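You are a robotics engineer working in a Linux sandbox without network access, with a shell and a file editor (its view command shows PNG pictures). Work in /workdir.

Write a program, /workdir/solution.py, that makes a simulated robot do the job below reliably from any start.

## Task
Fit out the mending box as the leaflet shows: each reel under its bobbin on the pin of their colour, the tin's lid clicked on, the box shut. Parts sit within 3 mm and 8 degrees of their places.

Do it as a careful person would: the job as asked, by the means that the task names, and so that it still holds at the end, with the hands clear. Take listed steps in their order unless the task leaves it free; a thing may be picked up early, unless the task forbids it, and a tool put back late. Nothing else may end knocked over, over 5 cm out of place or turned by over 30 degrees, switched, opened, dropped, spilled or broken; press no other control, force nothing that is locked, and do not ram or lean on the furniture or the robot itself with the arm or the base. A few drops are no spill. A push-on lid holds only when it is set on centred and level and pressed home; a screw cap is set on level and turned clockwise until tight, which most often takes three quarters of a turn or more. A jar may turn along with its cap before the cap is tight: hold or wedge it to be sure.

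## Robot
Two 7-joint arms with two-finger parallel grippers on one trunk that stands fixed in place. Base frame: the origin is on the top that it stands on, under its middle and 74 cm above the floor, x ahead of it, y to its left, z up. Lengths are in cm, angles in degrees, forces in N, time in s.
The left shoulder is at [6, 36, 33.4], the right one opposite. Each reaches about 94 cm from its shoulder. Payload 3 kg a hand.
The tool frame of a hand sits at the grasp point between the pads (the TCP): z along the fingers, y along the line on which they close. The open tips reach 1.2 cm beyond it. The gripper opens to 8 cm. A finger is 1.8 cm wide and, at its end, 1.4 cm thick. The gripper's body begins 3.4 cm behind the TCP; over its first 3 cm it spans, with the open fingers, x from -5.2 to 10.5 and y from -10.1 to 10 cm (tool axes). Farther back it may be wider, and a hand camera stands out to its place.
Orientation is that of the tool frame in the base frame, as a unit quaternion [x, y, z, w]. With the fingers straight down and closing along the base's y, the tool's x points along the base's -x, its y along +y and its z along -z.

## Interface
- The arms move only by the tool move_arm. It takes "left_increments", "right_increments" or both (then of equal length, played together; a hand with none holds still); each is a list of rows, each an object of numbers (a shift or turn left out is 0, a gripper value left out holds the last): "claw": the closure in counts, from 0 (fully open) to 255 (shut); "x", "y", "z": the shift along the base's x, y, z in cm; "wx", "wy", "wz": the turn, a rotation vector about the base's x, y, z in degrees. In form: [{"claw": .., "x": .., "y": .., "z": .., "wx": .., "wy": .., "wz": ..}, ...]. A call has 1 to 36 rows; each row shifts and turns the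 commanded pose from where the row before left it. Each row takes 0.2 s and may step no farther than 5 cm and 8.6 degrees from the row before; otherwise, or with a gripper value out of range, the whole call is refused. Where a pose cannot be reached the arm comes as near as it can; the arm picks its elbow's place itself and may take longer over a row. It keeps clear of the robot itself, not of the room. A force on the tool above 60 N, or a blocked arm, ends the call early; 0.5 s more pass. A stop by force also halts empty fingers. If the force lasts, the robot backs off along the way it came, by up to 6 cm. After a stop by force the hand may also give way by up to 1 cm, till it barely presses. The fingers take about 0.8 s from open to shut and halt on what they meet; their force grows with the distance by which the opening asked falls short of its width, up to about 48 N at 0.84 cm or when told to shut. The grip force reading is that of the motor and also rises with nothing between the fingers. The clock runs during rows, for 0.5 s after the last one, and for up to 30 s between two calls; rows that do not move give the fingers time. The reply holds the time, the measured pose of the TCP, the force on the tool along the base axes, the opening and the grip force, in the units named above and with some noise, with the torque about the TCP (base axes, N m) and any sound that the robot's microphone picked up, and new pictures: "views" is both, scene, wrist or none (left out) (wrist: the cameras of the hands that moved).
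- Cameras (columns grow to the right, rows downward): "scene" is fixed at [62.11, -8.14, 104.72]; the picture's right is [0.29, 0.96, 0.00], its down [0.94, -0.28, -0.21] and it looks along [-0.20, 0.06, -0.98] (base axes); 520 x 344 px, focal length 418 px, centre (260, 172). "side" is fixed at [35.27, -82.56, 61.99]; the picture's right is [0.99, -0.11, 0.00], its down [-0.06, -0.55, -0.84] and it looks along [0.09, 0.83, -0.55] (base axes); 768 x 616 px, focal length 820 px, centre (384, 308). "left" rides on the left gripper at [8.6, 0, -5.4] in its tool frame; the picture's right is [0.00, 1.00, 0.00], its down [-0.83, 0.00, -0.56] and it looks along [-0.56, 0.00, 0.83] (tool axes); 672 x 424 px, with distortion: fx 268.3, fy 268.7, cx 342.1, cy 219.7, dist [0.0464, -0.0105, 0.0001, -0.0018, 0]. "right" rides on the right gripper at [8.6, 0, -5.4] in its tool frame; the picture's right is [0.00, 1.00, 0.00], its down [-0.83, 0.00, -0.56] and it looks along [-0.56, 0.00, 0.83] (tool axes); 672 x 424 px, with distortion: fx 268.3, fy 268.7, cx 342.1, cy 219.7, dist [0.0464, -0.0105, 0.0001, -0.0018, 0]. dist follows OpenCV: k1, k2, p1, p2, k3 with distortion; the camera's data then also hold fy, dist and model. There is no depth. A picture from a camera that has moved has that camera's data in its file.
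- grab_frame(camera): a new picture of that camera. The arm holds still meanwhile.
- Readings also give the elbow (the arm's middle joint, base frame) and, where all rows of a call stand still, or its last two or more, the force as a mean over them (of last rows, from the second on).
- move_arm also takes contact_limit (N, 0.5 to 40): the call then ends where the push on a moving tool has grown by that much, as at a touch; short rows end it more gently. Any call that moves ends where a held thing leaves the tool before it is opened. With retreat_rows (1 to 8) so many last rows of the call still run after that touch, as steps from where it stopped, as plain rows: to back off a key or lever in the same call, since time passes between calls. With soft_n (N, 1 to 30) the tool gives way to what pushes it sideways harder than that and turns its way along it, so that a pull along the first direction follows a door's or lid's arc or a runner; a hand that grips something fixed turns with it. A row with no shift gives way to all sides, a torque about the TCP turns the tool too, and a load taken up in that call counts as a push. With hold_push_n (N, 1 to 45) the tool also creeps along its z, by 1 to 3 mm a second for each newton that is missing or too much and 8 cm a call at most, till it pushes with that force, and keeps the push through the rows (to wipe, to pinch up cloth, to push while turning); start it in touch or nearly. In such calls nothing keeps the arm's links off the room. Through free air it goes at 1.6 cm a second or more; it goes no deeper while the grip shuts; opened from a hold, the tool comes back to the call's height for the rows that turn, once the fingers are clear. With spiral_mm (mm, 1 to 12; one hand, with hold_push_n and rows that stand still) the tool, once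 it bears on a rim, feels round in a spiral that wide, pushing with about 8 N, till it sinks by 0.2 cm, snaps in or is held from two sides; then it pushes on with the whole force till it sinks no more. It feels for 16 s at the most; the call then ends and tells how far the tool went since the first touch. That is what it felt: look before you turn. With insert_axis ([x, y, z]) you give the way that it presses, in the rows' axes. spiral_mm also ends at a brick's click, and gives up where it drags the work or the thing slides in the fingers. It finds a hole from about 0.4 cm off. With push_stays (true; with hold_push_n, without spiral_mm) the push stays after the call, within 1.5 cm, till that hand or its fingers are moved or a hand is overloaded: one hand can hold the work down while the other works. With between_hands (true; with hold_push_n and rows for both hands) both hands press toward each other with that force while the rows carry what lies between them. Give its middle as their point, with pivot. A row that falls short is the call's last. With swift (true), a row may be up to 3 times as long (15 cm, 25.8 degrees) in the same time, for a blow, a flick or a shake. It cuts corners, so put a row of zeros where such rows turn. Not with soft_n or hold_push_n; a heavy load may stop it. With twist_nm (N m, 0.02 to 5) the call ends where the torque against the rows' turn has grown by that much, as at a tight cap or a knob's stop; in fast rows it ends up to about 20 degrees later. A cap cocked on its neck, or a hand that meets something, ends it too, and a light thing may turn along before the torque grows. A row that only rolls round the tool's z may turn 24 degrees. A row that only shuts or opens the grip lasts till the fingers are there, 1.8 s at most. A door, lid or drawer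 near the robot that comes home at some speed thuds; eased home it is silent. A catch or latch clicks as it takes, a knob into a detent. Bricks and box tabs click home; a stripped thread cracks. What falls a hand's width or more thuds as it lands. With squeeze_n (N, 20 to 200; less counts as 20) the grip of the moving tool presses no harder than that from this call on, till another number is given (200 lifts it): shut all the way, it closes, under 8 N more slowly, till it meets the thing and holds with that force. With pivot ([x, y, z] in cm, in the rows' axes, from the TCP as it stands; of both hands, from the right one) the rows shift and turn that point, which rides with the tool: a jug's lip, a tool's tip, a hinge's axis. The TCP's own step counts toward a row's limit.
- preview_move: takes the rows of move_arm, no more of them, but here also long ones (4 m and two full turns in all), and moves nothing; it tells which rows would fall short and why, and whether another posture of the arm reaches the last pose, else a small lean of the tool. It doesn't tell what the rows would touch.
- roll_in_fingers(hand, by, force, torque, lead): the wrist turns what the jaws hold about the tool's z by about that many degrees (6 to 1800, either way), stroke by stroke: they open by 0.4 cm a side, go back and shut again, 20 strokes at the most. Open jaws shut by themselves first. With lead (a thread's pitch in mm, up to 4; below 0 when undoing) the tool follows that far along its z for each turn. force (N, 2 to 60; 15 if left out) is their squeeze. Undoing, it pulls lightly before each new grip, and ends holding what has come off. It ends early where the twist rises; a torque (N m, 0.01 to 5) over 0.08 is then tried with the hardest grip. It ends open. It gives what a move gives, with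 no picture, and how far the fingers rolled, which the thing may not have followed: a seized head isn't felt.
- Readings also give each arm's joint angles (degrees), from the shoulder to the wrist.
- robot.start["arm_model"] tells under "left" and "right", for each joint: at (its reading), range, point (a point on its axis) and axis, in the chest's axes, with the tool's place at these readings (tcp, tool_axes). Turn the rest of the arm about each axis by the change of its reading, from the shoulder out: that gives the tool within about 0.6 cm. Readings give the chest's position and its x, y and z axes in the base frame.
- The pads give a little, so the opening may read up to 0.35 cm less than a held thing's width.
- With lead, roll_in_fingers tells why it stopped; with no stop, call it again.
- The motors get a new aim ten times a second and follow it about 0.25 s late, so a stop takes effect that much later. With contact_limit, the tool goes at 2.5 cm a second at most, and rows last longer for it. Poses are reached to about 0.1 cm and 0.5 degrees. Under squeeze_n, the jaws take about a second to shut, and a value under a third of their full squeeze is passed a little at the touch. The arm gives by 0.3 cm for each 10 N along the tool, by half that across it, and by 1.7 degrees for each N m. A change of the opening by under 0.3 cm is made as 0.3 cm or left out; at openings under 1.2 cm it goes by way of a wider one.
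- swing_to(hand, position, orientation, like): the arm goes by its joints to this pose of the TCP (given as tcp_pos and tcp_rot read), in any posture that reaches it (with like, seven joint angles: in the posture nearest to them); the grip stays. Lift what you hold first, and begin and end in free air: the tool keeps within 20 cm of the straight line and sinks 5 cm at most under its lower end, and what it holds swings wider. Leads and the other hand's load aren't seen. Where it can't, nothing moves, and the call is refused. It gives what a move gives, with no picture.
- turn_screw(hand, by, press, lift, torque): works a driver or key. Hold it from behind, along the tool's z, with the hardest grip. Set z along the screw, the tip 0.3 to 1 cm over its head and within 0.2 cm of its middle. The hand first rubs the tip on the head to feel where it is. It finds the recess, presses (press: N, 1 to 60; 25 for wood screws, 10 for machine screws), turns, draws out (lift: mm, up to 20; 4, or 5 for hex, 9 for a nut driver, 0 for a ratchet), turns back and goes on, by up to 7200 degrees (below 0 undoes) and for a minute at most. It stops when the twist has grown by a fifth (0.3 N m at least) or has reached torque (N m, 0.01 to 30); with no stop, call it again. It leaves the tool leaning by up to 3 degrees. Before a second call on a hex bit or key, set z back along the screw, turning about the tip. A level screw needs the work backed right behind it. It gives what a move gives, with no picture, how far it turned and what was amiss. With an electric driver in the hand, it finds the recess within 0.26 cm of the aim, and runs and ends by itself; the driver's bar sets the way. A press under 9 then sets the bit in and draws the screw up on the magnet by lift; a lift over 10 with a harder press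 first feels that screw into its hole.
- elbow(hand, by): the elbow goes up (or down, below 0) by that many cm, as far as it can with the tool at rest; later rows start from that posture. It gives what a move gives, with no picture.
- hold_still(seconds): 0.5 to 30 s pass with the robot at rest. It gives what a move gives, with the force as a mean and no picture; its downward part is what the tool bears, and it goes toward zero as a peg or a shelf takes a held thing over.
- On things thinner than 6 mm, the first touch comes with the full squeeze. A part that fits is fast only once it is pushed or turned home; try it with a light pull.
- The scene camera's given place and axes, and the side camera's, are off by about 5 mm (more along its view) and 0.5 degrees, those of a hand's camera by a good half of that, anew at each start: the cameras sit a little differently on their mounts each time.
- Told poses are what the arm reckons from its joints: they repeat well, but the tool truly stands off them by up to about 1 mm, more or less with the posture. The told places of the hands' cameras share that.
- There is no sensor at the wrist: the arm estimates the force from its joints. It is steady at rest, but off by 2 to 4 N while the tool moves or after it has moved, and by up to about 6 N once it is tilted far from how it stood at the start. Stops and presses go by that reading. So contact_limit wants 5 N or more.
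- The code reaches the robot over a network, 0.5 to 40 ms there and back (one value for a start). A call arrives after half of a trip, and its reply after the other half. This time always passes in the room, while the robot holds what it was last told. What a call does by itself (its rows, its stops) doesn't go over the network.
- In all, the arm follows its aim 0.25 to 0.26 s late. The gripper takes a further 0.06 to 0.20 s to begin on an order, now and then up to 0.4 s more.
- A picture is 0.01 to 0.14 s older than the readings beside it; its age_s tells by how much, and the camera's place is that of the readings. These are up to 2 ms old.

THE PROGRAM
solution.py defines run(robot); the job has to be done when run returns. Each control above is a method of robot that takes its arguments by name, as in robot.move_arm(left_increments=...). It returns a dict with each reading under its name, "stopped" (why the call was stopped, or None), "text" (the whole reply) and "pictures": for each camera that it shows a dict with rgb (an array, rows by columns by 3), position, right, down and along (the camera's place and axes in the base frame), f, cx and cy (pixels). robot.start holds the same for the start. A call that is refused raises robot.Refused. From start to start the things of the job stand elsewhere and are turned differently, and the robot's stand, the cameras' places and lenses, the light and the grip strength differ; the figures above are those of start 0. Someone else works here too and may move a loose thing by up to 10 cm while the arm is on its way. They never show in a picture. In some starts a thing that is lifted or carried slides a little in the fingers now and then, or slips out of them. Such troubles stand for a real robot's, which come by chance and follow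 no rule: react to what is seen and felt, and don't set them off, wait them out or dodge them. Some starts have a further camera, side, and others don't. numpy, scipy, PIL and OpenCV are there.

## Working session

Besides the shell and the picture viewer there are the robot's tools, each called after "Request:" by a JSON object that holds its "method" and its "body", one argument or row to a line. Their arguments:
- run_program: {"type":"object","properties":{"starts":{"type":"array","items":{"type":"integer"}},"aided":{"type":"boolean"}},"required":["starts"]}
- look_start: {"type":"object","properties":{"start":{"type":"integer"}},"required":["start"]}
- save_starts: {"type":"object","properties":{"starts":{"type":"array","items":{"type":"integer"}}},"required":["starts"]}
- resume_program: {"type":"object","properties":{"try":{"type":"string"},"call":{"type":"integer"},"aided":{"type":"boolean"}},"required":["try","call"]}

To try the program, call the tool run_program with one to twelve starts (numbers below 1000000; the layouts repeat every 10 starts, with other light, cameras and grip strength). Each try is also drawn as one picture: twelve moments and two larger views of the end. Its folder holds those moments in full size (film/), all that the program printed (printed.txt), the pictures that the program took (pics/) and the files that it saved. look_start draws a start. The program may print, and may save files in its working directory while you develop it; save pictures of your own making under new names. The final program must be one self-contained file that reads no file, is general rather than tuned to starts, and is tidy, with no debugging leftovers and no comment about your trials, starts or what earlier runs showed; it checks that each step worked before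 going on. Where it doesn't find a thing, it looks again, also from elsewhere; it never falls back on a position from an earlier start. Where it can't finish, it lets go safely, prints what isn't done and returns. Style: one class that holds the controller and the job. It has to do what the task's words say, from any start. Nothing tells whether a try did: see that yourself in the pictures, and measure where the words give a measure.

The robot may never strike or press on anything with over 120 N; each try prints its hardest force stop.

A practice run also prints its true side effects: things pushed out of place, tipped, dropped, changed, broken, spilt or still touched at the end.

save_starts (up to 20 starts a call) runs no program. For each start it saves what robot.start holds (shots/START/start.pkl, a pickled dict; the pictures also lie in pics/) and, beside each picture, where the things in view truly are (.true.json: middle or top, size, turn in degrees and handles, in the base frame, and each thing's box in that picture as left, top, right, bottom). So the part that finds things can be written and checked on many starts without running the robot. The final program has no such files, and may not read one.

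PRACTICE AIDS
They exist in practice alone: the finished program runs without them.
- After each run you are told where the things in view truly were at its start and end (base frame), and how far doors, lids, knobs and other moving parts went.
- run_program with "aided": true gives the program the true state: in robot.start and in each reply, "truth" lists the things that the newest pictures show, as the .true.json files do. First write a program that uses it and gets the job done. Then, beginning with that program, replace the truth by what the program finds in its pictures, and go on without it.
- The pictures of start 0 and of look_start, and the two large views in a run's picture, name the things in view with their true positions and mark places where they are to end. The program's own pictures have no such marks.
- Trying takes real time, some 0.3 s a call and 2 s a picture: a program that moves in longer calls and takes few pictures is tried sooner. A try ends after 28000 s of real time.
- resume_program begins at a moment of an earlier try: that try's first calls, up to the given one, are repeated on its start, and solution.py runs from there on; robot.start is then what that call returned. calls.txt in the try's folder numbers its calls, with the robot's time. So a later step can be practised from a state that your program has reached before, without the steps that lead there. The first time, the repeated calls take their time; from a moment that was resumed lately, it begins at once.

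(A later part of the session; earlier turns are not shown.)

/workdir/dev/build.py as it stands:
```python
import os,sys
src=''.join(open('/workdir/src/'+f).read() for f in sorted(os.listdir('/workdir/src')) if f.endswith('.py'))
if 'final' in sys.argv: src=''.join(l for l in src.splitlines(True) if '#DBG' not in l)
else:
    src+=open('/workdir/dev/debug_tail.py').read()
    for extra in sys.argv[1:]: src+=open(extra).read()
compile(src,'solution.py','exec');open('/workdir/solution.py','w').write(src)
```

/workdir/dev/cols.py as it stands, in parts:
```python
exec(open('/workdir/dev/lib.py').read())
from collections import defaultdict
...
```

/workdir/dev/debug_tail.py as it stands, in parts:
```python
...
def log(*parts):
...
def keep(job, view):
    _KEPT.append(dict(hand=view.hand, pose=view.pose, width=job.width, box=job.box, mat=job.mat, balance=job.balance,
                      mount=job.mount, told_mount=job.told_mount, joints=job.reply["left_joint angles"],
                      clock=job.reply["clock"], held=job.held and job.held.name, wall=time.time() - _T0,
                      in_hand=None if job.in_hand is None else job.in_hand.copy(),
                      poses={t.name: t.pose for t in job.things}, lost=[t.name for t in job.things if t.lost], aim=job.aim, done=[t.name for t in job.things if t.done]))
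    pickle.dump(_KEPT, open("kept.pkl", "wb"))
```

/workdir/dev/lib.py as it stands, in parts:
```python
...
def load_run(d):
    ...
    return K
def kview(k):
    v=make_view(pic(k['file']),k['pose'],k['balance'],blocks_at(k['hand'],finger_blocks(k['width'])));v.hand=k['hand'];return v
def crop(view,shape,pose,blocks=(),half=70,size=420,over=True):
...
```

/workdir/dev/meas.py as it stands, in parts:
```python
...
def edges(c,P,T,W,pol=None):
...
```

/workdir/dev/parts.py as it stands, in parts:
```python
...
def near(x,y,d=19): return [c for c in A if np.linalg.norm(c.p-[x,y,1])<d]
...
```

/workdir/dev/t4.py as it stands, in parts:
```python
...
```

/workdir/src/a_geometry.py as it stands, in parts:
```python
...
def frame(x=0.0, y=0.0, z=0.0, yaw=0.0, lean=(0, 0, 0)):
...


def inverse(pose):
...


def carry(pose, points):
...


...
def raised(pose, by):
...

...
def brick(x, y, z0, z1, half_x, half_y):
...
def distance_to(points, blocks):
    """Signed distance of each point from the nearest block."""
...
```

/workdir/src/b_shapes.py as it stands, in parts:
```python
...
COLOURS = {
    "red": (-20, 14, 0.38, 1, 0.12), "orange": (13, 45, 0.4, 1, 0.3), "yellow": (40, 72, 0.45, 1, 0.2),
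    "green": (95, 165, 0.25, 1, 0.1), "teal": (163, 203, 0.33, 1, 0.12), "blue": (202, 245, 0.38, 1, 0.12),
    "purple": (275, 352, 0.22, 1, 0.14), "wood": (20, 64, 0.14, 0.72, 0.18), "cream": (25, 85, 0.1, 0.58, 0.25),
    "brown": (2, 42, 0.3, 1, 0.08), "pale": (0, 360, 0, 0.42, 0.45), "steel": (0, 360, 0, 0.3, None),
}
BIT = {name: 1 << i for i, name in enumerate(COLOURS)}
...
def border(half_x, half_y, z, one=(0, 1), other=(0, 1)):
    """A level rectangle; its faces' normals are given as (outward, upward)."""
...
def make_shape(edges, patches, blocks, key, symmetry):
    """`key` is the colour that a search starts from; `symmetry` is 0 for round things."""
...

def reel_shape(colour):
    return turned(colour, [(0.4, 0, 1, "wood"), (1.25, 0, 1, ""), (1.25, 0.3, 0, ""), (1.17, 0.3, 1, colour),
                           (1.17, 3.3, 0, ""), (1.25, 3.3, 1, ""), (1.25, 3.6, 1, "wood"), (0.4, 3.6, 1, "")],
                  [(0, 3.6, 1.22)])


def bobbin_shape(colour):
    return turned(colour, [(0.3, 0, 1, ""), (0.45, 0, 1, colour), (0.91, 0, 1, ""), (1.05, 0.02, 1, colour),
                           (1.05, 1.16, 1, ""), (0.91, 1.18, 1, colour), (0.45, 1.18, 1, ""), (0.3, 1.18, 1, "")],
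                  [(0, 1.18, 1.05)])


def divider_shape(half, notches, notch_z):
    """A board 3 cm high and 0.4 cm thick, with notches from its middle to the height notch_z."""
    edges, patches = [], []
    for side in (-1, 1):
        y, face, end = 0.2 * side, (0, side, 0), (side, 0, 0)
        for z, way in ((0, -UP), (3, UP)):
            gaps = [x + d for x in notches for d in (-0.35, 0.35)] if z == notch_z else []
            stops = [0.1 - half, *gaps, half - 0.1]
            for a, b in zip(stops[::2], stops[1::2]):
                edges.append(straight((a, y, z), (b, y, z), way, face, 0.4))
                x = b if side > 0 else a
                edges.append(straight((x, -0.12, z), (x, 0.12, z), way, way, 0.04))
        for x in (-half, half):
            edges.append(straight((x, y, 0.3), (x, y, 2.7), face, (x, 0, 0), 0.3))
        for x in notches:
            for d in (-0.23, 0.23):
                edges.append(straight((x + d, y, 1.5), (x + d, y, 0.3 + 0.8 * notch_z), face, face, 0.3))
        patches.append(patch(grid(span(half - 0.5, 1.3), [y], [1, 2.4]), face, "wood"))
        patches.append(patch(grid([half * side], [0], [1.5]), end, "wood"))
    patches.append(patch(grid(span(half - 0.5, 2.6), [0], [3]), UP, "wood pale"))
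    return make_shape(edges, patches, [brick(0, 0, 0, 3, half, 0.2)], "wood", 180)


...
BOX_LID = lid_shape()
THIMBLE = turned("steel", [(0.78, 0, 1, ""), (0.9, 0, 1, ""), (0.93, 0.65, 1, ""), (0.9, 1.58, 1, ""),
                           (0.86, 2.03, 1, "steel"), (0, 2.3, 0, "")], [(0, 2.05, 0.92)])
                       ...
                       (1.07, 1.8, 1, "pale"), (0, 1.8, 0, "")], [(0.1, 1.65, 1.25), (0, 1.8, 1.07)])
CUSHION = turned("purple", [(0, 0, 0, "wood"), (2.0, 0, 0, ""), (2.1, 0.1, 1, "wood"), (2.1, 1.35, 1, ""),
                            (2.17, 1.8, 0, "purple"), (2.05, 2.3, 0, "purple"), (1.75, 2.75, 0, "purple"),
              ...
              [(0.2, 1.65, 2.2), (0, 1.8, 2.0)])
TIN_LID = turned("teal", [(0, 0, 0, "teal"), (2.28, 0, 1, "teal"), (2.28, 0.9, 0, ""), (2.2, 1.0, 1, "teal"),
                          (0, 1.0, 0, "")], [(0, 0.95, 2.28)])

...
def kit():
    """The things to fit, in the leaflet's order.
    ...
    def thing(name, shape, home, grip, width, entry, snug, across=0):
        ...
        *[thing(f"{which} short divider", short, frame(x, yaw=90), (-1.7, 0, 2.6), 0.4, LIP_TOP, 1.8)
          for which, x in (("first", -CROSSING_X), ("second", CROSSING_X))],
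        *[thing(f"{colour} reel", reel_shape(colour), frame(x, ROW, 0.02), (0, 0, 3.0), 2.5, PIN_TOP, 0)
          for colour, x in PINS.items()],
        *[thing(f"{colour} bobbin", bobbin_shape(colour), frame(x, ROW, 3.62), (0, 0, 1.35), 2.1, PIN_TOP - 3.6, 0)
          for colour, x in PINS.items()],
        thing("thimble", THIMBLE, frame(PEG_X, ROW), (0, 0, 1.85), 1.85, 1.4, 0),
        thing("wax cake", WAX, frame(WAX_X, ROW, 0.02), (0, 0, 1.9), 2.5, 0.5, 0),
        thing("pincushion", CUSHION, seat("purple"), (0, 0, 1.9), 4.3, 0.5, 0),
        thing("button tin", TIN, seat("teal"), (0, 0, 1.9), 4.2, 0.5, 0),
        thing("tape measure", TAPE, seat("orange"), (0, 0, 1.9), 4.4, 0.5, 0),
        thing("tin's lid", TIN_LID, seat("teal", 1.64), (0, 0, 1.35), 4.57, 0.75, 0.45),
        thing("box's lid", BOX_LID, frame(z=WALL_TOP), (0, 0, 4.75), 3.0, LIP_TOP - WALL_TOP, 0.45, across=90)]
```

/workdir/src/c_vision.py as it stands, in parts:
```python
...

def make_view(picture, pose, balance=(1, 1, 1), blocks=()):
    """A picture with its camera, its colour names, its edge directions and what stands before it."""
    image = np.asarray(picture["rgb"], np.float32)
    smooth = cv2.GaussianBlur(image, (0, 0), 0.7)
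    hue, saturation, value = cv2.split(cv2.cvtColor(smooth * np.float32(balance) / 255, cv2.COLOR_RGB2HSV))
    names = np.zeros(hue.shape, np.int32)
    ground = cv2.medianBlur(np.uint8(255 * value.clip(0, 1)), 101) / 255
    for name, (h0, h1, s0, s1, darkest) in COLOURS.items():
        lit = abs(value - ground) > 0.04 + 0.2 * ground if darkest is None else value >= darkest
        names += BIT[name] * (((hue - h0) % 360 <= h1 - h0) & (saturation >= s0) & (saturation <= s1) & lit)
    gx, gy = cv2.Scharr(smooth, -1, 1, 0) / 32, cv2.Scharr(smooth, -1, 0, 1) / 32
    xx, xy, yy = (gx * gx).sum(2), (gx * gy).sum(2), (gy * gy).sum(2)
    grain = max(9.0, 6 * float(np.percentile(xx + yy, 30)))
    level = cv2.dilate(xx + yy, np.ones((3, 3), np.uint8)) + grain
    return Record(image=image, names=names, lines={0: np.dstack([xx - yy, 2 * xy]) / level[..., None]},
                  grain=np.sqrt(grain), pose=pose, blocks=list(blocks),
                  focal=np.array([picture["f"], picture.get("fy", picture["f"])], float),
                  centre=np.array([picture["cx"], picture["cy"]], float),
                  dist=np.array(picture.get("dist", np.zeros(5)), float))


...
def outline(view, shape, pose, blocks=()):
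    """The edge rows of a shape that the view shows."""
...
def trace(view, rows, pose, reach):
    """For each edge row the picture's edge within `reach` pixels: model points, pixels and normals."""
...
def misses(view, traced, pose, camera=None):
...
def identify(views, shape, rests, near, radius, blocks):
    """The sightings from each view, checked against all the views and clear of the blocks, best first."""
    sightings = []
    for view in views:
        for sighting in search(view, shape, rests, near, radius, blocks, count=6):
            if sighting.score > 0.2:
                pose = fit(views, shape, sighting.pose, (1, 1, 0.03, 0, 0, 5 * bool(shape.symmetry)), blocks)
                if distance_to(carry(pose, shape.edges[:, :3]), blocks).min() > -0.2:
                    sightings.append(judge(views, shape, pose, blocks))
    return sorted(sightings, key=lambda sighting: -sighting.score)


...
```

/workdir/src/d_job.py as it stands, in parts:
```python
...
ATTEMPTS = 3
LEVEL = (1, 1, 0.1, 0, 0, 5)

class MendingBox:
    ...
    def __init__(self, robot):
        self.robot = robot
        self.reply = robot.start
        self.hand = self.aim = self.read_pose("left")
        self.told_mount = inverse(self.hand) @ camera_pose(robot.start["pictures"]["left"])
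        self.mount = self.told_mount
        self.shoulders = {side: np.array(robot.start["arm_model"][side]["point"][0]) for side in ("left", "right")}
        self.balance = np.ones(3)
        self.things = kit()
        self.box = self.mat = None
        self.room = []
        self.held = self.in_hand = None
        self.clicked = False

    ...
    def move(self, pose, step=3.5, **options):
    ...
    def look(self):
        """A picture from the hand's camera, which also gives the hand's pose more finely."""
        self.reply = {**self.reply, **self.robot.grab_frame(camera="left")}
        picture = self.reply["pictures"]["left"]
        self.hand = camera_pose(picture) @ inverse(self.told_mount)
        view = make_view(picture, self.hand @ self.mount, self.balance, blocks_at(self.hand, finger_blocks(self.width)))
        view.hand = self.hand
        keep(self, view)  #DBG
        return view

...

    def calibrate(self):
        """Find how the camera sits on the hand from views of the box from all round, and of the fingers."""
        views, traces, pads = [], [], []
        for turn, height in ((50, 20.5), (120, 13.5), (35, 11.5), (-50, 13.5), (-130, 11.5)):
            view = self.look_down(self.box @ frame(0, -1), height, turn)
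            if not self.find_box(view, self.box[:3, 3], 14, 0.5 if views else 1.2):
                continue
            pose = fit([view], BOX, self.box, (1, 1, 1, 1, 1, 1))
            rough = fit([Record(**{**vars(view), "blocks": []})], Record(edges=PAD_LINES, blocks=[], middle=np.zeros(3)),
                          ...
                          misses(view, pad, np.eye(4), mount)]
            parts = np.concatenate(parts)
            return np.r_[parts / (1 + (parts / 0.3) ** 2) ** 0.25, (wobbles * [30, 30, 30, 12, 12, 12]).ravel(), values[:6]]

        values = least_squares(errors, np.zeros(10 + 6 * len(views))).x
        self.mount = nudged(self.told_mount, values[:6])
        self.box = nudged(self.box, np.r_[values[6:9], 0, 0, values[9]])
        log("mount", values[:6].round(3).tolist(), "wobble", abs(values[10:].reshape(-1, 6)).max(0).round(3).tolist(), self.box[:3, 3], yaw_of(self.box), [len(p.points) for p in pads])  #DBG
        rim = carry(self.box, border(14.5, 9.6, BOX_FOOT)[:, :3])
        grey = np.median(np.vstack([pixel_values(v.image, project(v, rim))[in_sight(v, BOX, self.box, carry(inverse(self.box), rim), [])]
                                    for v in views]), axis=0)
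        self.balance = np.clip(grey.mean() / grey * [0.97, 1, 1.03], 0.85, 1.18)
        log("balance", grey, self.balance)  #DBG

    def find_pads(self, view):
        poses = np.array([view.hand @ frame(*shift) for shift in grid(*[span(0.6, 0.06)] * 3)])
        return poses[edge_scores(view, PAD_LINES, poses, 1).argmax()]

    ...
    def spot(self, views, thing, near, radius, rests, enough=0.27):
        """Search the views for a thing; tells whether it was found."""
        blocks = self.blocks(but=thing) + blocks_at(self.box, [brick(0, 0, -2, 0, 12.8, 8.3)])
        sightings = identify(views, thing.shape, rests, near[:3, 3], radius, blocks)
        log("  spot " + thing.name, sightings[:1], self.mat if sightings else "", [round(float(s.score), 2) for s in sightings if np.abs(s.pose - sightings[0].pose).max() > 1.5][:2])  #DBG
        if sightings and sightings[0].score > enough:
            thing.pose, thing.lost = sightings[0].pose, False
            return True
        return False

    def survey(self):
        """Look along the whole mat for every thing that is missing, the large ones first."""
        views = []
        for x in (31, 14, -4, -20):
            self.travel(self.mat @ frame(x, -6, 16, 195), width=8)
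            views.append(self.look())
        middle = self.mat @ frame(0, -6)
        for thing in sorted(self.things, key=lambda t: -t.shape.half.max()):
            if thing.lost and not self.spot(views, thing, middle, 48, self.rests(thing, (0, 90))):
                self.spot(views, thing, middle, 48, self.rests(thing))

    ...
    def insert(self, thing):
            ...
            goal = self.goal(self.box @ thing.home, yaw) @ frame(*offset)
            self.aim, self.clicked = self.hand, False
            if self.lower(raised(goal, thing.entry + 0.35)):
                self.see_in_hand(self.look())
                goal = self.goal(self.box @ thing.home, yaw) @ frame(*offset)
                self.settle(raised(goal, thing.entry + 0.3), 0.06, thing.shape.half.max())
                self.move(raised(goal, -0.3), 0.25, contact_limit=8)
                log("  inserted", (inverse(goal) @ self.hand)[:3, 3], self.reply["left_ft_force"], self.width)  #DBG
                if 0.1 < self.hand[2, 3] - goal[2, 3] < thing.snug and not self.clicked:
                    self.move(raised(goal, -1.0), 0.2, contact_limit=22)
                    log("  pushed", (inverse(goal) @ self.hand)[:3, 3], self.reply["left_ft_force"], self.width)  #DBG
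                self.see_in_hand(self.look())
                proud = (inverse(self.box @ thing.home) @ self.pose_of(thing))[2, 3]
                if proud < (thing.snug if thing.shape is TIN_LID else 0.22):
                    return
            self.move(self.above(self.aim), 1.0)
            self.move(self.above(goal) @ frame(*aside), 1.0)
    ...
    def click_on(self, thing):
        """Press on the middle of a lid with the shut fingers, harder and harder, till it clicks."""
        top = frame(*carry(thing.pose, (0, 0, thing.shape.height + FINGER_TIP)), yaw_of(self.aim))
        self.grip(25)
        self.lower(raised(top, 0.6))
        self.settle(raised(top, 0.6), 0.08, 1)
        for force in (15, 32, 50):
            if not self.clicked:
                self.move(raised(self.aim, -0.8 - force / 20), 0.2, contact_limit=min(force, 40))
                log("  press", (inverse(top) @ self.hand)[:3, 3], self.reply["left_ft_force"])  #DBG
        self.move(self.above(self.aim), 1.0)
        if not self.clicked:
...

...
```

View /tmp/a.png

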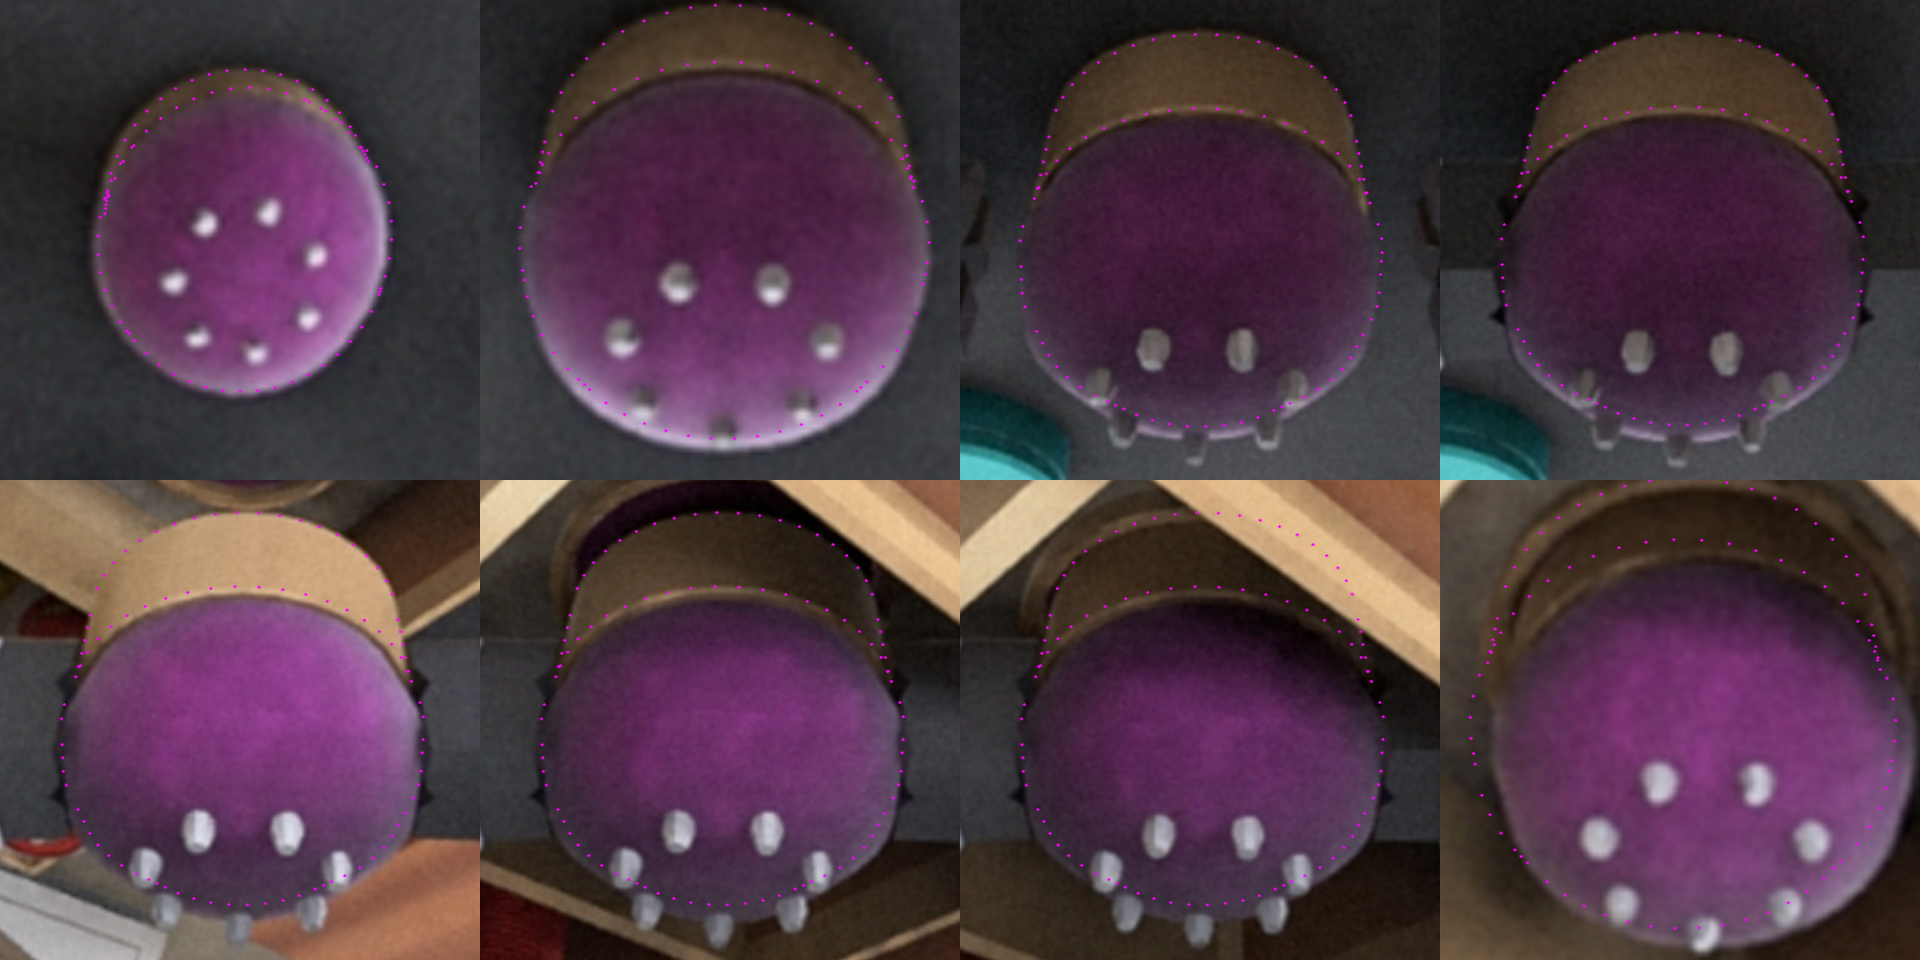

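```bash
cd /workdir && python3 - <<'EOF'
p='src/c_vision.py';s=open(p).read()
s=s.replace('def make_view(picture, pose, balance=(1, 1, 1), blocks=()):','def make_view(picture, pose, blocks=()):').replace('smooth * np.float32(balance) / 255','smooth / 255');open(p,'w').write(s)
p='src/d_job.py';s=open(p).read()
s=s.replace('        self.balance = np.ones(3)\n','').replace('self.mount, self.balance,','self.mount,')
i=s.index('        rim = carry(self.box, border(14.5');j=s.index('\n    def find_pads');s=s[:i]+s[j:];open(p,'w').write(s)
p='dev/debug_tail.py';s=open(p).read();s=s.replace(' balance=job.balance,','');open(p,'w').write(s)
p='dev/lib.py';s=open(p).read();s=s.replace("k['balance'],","");open(p,'w').write(s)
EOF
cat > dev/refine.py <<'EOF'
exec(open('/workdir/dev/lib.py').read())
_turned=turned
def turned(key,profile,drums):
    s=_turned(key,profile,drums);s.args=(key,profile,drums);return s
src=open('src/b_shapes.py').read();exec(src[src.index('def reel_shape'):])
T={t.name:t for t in kit()}
RUNS=[load_run(d) for d in sys.argv[2:]]
def groups(kind):
    G=[]
    for K in RUNS:
        for i,k in enumerate(K):
            if k['held'] and k['held'].endswith(kind) and not K[i-1]['held'] and i+2<len(K) and K[i+1]['held']:
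                n=k['held'];mat=k['mat']
                G.append(dict(views=[(kview(K[j]),np.eye(4)) for j in (i-2,i-1)],pose=k['poses'][n],z=mat[2,3]))
                ih=K[i+1]['in_hand']
                G.append(dict(views=[(kview(K[j]),K[j]['hand']) for j in (i,i+1)],pose=ih,z=mat[2,3]-k['hand'][2,3]));name=n
    return G[:24],T[name].shape.args
for kind in sys.argv[1].split(','):
    G,(key,prof,drums)=groups(kind);C0=np.array([p[:2] for p in prof],float);C=C0.copy()
    for reach in (5,3,2,1.5,1.5):
        sh=_turned(key,[(*c,*p[2:]) for c,p in zip(C,prof)],drums);data=[]
        for gi,g in enumerate(G):
            for v,H in g['views']:
                tr=trace(v,outline(v,sh,H@g['pose']),H@g['pose'],reach if kind=='pincushion' else min(reach,2))
                q=np.c_[np.hypot(*tr.points[:,:2].T),tr.points[:,2]];D=np.diff(C,axis=0)
                t=(((q[:,None]-C[:-1])*D).sum(2)/(D*D).sum(1)).clip(0,1);i=np.linalg.norm(C[:-1]+t[...,None]*D-q[:,None],axis=2).argmin(1)
                data.append((gi,v,H,tr,i,t[np.arange(len(i)),i][:,None],tr.points[:,:2]/q[:,:1]))
        free=np.ones_like(C);free[C0==0]=0;n=C.size
        def err(x):
            Cn=C+x[:n].reshape(-1,2)*free;d=x[n:].reshape(-1,3);out=[]
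            for gi,v,H,tr,i,t,u in data:
                q=Cn[i]*(1-t)+Cn[i+1]*t
                out.append(misses(v,Record(points=np.c_[u*q[:,:1],q[:,1]],pixels=tr.pixels,normals=tr.normals),H@frame(*d[gi])@G[gi]['pose']))
            e=np.concatenate(out);e=e/(1+(e/.4)**2)**.25
            return np.r_[e,(Cn-C0).ravel()*12,(d[:,2]+[g['pose'][2,3]-g['z'] for g in G])*40]
        s=least_squares(err,np.zeros(n+3*len(G)),max_nfev=6);C=C+s.x[:n].reshape(-1,2)*free
        for g,d in zip(G,s.x[n:].reshape(-1,3)): g['pose']=frame(*d)@g['pose']
    print(kind,len(G),np.median(abs(s.fun)).round(2),' '.join(f'({a:.2f},{b:.2f})>({c:.2f},{d:.2f})' if abs(a-c)+abs(b-d)>.015 else f'({a:.2f},{b:.2f})' for (a,b),(c,d) in zip(C0,C)),'dz',np.mean([g['pose'][2,3]-g['z'] for g in G]).round(2))
EOF
python3 dev/refine.py "pincushion,reel,bobbin,thimble,cake,tin,measure,tin's lid" data/r4 runs/005_start3 runs/005_start1
```

```text
pincushion 2 0.22 (0.00,0.00) (2.00,0.00) (2.10,0.10)>(2.14,0.07) (2.10,1.35)>(2.08,1.39) (2.17,1.80)>(2.15,1.83) (2.05,2.30)>(2.06,2.31) (1.75,2.75)>(1.90,2.79) (1.10,3.15)>(1.14,3.24) (0.00,3.30) dz 0.01
reel 18 0.22 (0.40,0.00) (1.25,0.00) (1.25,0.30)>(1.26,0.36) (1.17,0.30)>(1.20,0.29) (1.17,3.30)>(1.21,3.25) (1.25,3.30)>(1.25,3.33) (1.25,3.60)>(1.23,3.61) (0.40,3.60)>(0.41,3.61) dz 0.0
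bobbin 16 0.17 (0.30,0.00) (0.45,0.00) (0.91,0.00) (1.05,0.02)>(1.03,0.06) (1.05,1.16)>(1.04,1.22) (0.91,1.18)>(0.90,1.24) (0.45,1.18)>(0.45,1.24) (0.30,1.18)>(0.30,1.24) dz 0.0
thimble 4 0.21 (0.78,0.00) (0.90,0.00)>(0.93,0.00) (0.93,0.65)>(0.99,0.65) (0.90,1.58)>(0.94,1.60) (0.86,2.03)>(0.86,2.01) (0.00,2.30) dz 0.01
cake 4 0.14 (0.00,0.00) (1.10,0.00) (1.25,0.13)>(1.26,0.10) (1.25,1.61) (1.07,1.80)>(1.06,1.82) (0.00,1.80) dz -0.0
tin 4 0.19 (0.00,0.00) (2.00,0.00) (2.10,0.12) (2.10,1.65)>(2.11,1.68) (1.95,1.66)>(1.95,1.70) (1.95,2.23) (1.81,2.31) (1.45,2.35) (0.95,2.35) (0.55,2.35) (0.25,2.35) dz 0.0
measure 4 0.17 (0.00,0.00) (2.00,0.00) (2.20,0.22)>(2.21,0.21) (2.20,1.62) (2.00,1.81)>(2.01,1.83) (0.70,1.83)>(0.71,1.84) (0.00,1.83) dz 0.0
tin's lid 4 0.21 (0.00,0.00) (2.28,0.00) (2.28,0.90)>(2.27,0.83) (2.20,1.00)>(2.17,1.03) (0.00,1.00) dz 0.01
```

```bash
cd /workdir && cat > dev/ed.py <<'EOF'
class Ed:
    def __init__(s,p): s.p='/workdir/src/'+p;s.t=open(s.p).read()
    def rep(s,a,b,n=1):
        assert s.t.count(a)>=1 and (n==0 or s.t.count(a)==n),(a,s.t.count(a));s.t=s.t.replace(a,b);return s
    def sub(s,a,b,new):
        i=s.t.index(a);j=s.t.index(b,i+1) if b else len(s.t);s.t=s.t[:i]+new+s.t[j:];return s
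    def save(s): open(s.p,'w').write(s.t)
EOF
python3 - <<'EOF'
exec(open('/workdir/dev/ed.py').read())
e=Ed('b_shapes.py')
e.rep('(1.17, 0.3, 1','(1.19, 0.3, 1').rep('(1.17, 3.3, 0','(1.19, 3.3, 0').rep('(1.25, 3.6, 1, "wood")','(1.24, 3.6, 1, "wood")')
e.sub('def bobbin_shape','def divider_shape','''def bobbin_shape(colour):
    return turned(colour, [(0.3, 0, 1, ""), (0.45, 0, 1, colour), (0.9, 0, 1, ""), (1.04, 0.03, 1, colour),
                           (1.04, 1.2, 1, ""), (0.9, 1.23, 1, colour), (0.45, 1.23, 1, ""), (0.3, 1.23, 1, "")],
                  [(0, 1.2, 1.05)])


''')
e.sub('THIMBLE = ','WAX = ','''THIMBLE = turned("steel", [(0.78, 0, 1, ""), (0.92, 0, 1, ""), (0.97, 0.65, 1, ""), (0.93, 1.6, 1, ""),
                           (0.86, 2.01, 1, "steel"), (0, 2.3, 0, "")], [(0, 2.05, 0.92)])
''')
e.sub('CUSHION = ','TIN = ','''CUSHION = turned("purple", [(0, 0, 0, "wood"), (2.0, 0, 0, ""), (2.11, 0.08, 1, "wood"), (2.09, 1.41, 1, ""),
                            (2.15, 1.85, 0, "purple"), (2.08, 2.3, 0, "purple"), (1.85, 2.8, 0, "purple"),
                            (1.15, 3.3, 0, "purple"), (0, 3.5, 0, "")], [(0, 2.2, 2.12), (0, 2.8, 1.8), (0, 3.3, 1.1)])
''')
e.rep('(2.28, 0.9, 0, ""), (2.2, 1.0, 1, "teal")','(2.28, 0.85, 0, ""), (2.18, 1.02, 1, "teal")').rep('(0, 1.0, 0, "")], [(0, 0.95','(0, 1.02, 0, "")], [(0, 0.95')
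e.rep('"wood": (20, 64, 0.14, 0.72, 0.18)','"wood": (20, 66, 0.12, 0.72, 0.18)').rep('"teal": (163, 203, 0.33','"teal": (160, 203, 0.2').rep('"yellow": (40, 72, 0.45','"yellow": (40, 72, 0.42')
e.rep('''    "brown": (2, 42, 0.3, 1, 0.08), "pale": (0, 360, 0, 0.42, 0.45), "steel": (0, 360, 0, 0.3, None),
''','''    "brown": (2, 42, 0.25, 1, 0.08), "ply": (22, 55, 0.26, 0.72, 0.15), "pale": (0, 360, 0, 0.42, 0.45),
    "steel": (0, 360, 0, 0.3, None),
''')
e.rep('face, "wood"))','face, "ply"))').rep('end, "wood"))','end, "ply"))').rep('UP, "wood pale"))\n    return make_shape(edges, patches, [brick(0, 0, 0, 3, half, 0.2)], "wood", 180)','UP, "ply pale"))\n    return make_shape(edges, patches, [brick(0, 0, 0, 3, half, 0.2)], "ply", 180)')
e.save()
e=Ed('c_vision.py')
e.rep('''                if distance_to(carry(pose, shape.edges[:, :3]), blocks).min() > -0.2:
''','''                gaps = distance_to(carry(pose, shape.edges[:, :3]), blocks)
                if gaps.min() > -0.25 and np.median(gaps) > 0.15:
''').save()
e=Ed('d_job.py')
e.rep('''        sightings = identify(views, thing.shape, rests, near[:3, 3], radius, blocks)
''','''        sightings = identify(views, thing.shape, rests, near[:3, 3], radius, blocks)
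        if thing.shape.key == BIT["ply"]:
            sightings = [sighting for sighting in sightings if self.inside_mat(sighting.pose[:3, 3]) > 1.2]
''')
e.rep('''    def calibrate(self):''','''    def inside_mat(self, points):
        """How far the points lie inside the mat's wooden border."""
        return (MAT_HALF - abs(carry(inverse(self.mat), points)[..., :2] - MAT_MIDDLE)).min(-1)

    def calibrate(self):''')
e.rep('LEVEL = (1','MAT_MIDDLE, MAT_HALF = np.array([0.6, -5.9]), np.array([38.6, 16.1])\nLEVEL = (1')
e.rep('middle = self.mat @ frame(0, -6)','middle = self.mat @ frame(*MAT_MIDDLE)')
e.rep('''< thing.snug and not self.clicked:''','''< thing.snug and thing.shape is not TIN_LID:''')
e.sub('        for force in (15, 32, 50):','                log("  press"','''        for force, step in ((22, 0.2), (36, 0.2), (40, 0.35)):
            if not self.clicked:
                self.move(raised(self.aim, -1 - force / 20), step, contact_limit=force)
''')
e.save()
EOF
python3 dev/t4.py runs/005_start2 5 6 7 8 | head -4; python3 dev/t4.py runs/005_start1 5 6 7 8 | cut -c1-100; python3 dev/build.py
```

```text
box's lid 3.9s 0.75[-27.   -5.1] 0.34[-26.3  -5.1] 0.23[-27.   -2.1] 0.09[-23.7  -5.1] 0.04[-23.4  -4.9]
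long divider 3.0s 0.44[ -0. -13.] 0.40[39.1 -5.5] 0.40[39.1 -2.2] 0.39[39.1 -7.5] 0.38[39.1 -1.3]
first short divider 3.2s 0.54[ 11.2 -18.4] 0.51[39.1 -2. ] 0.44[ -7.2 -18.5] 0.27[ -7.6 -18.5] 0.25[-22.7 -25.6]
second short divider 3.1s 0.51[39.1 -2. ] 0.44[ -7.2 -18.5] 0.27[ -7.6 -18.5] 0.25[-22.7 -25.6] 0.24[-23.2 -25.6]
box's lid 3.3s 0.73[-27.   -4.9] 0.30[-26.4  -4.9] 0.20[-27.   -1.9] 0.08[-23.6  -4.9]
long divider 3.3s 0.54[ -0. -13.] 0.42[39.1 -6.1] 0.40[39.1  0.1] 0.39[39.1 -2.9] 0.15[-19.2 -24.9]
first short divider 3.5s 0.52[ 11.2 -18.5] 0.51[ 39.1 -12.4] 0.49[ -7.2 -18.5] 0.29[39.3 -1. ] 0.20[
second short divider 3.2s 0.51[ 39.1 -12.4] 0.49[ -7.2 -18.5] 0.29[39.3 -1. ] 0.20[ 20.1 -25. ] 0.19
tin's lid 0.7s 0.74[ 27.5 -14.1]
tape measure 1.8s 0.76[19.  -6.5]
pincushion 0.7s 0.58[34.  -6.6] 0.32[34.3 -6.5]
button tin 0.6s 0.50[26.5 -6.6]
red reel 1.0s 0.68[29.4  6.4] 0.00[-27.4 -29.6] 0.00[-28.4 -27.5]
yellow reel 1.4s 0.61[18.   6.5]
green reel 0.6s 0.67[35.1  6.4]
blue reel 0.8s 0.64[23.7  6.5]
wax cake 1.8s 0.71[ 34.  -14.1]
thimble 1.1s 0.44[ 21.5 -14. ] 0.03[-20.8 -40.8]
red bobbin 0.7s 0.51[23.8  0.5]
yellow bobbin 0.8s 0.63[35.1  0.4]
green bobbin 0.6s 0.57[18.   0.5]
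blue bobbin 0.3s 0.61[29.4  0.4]
```

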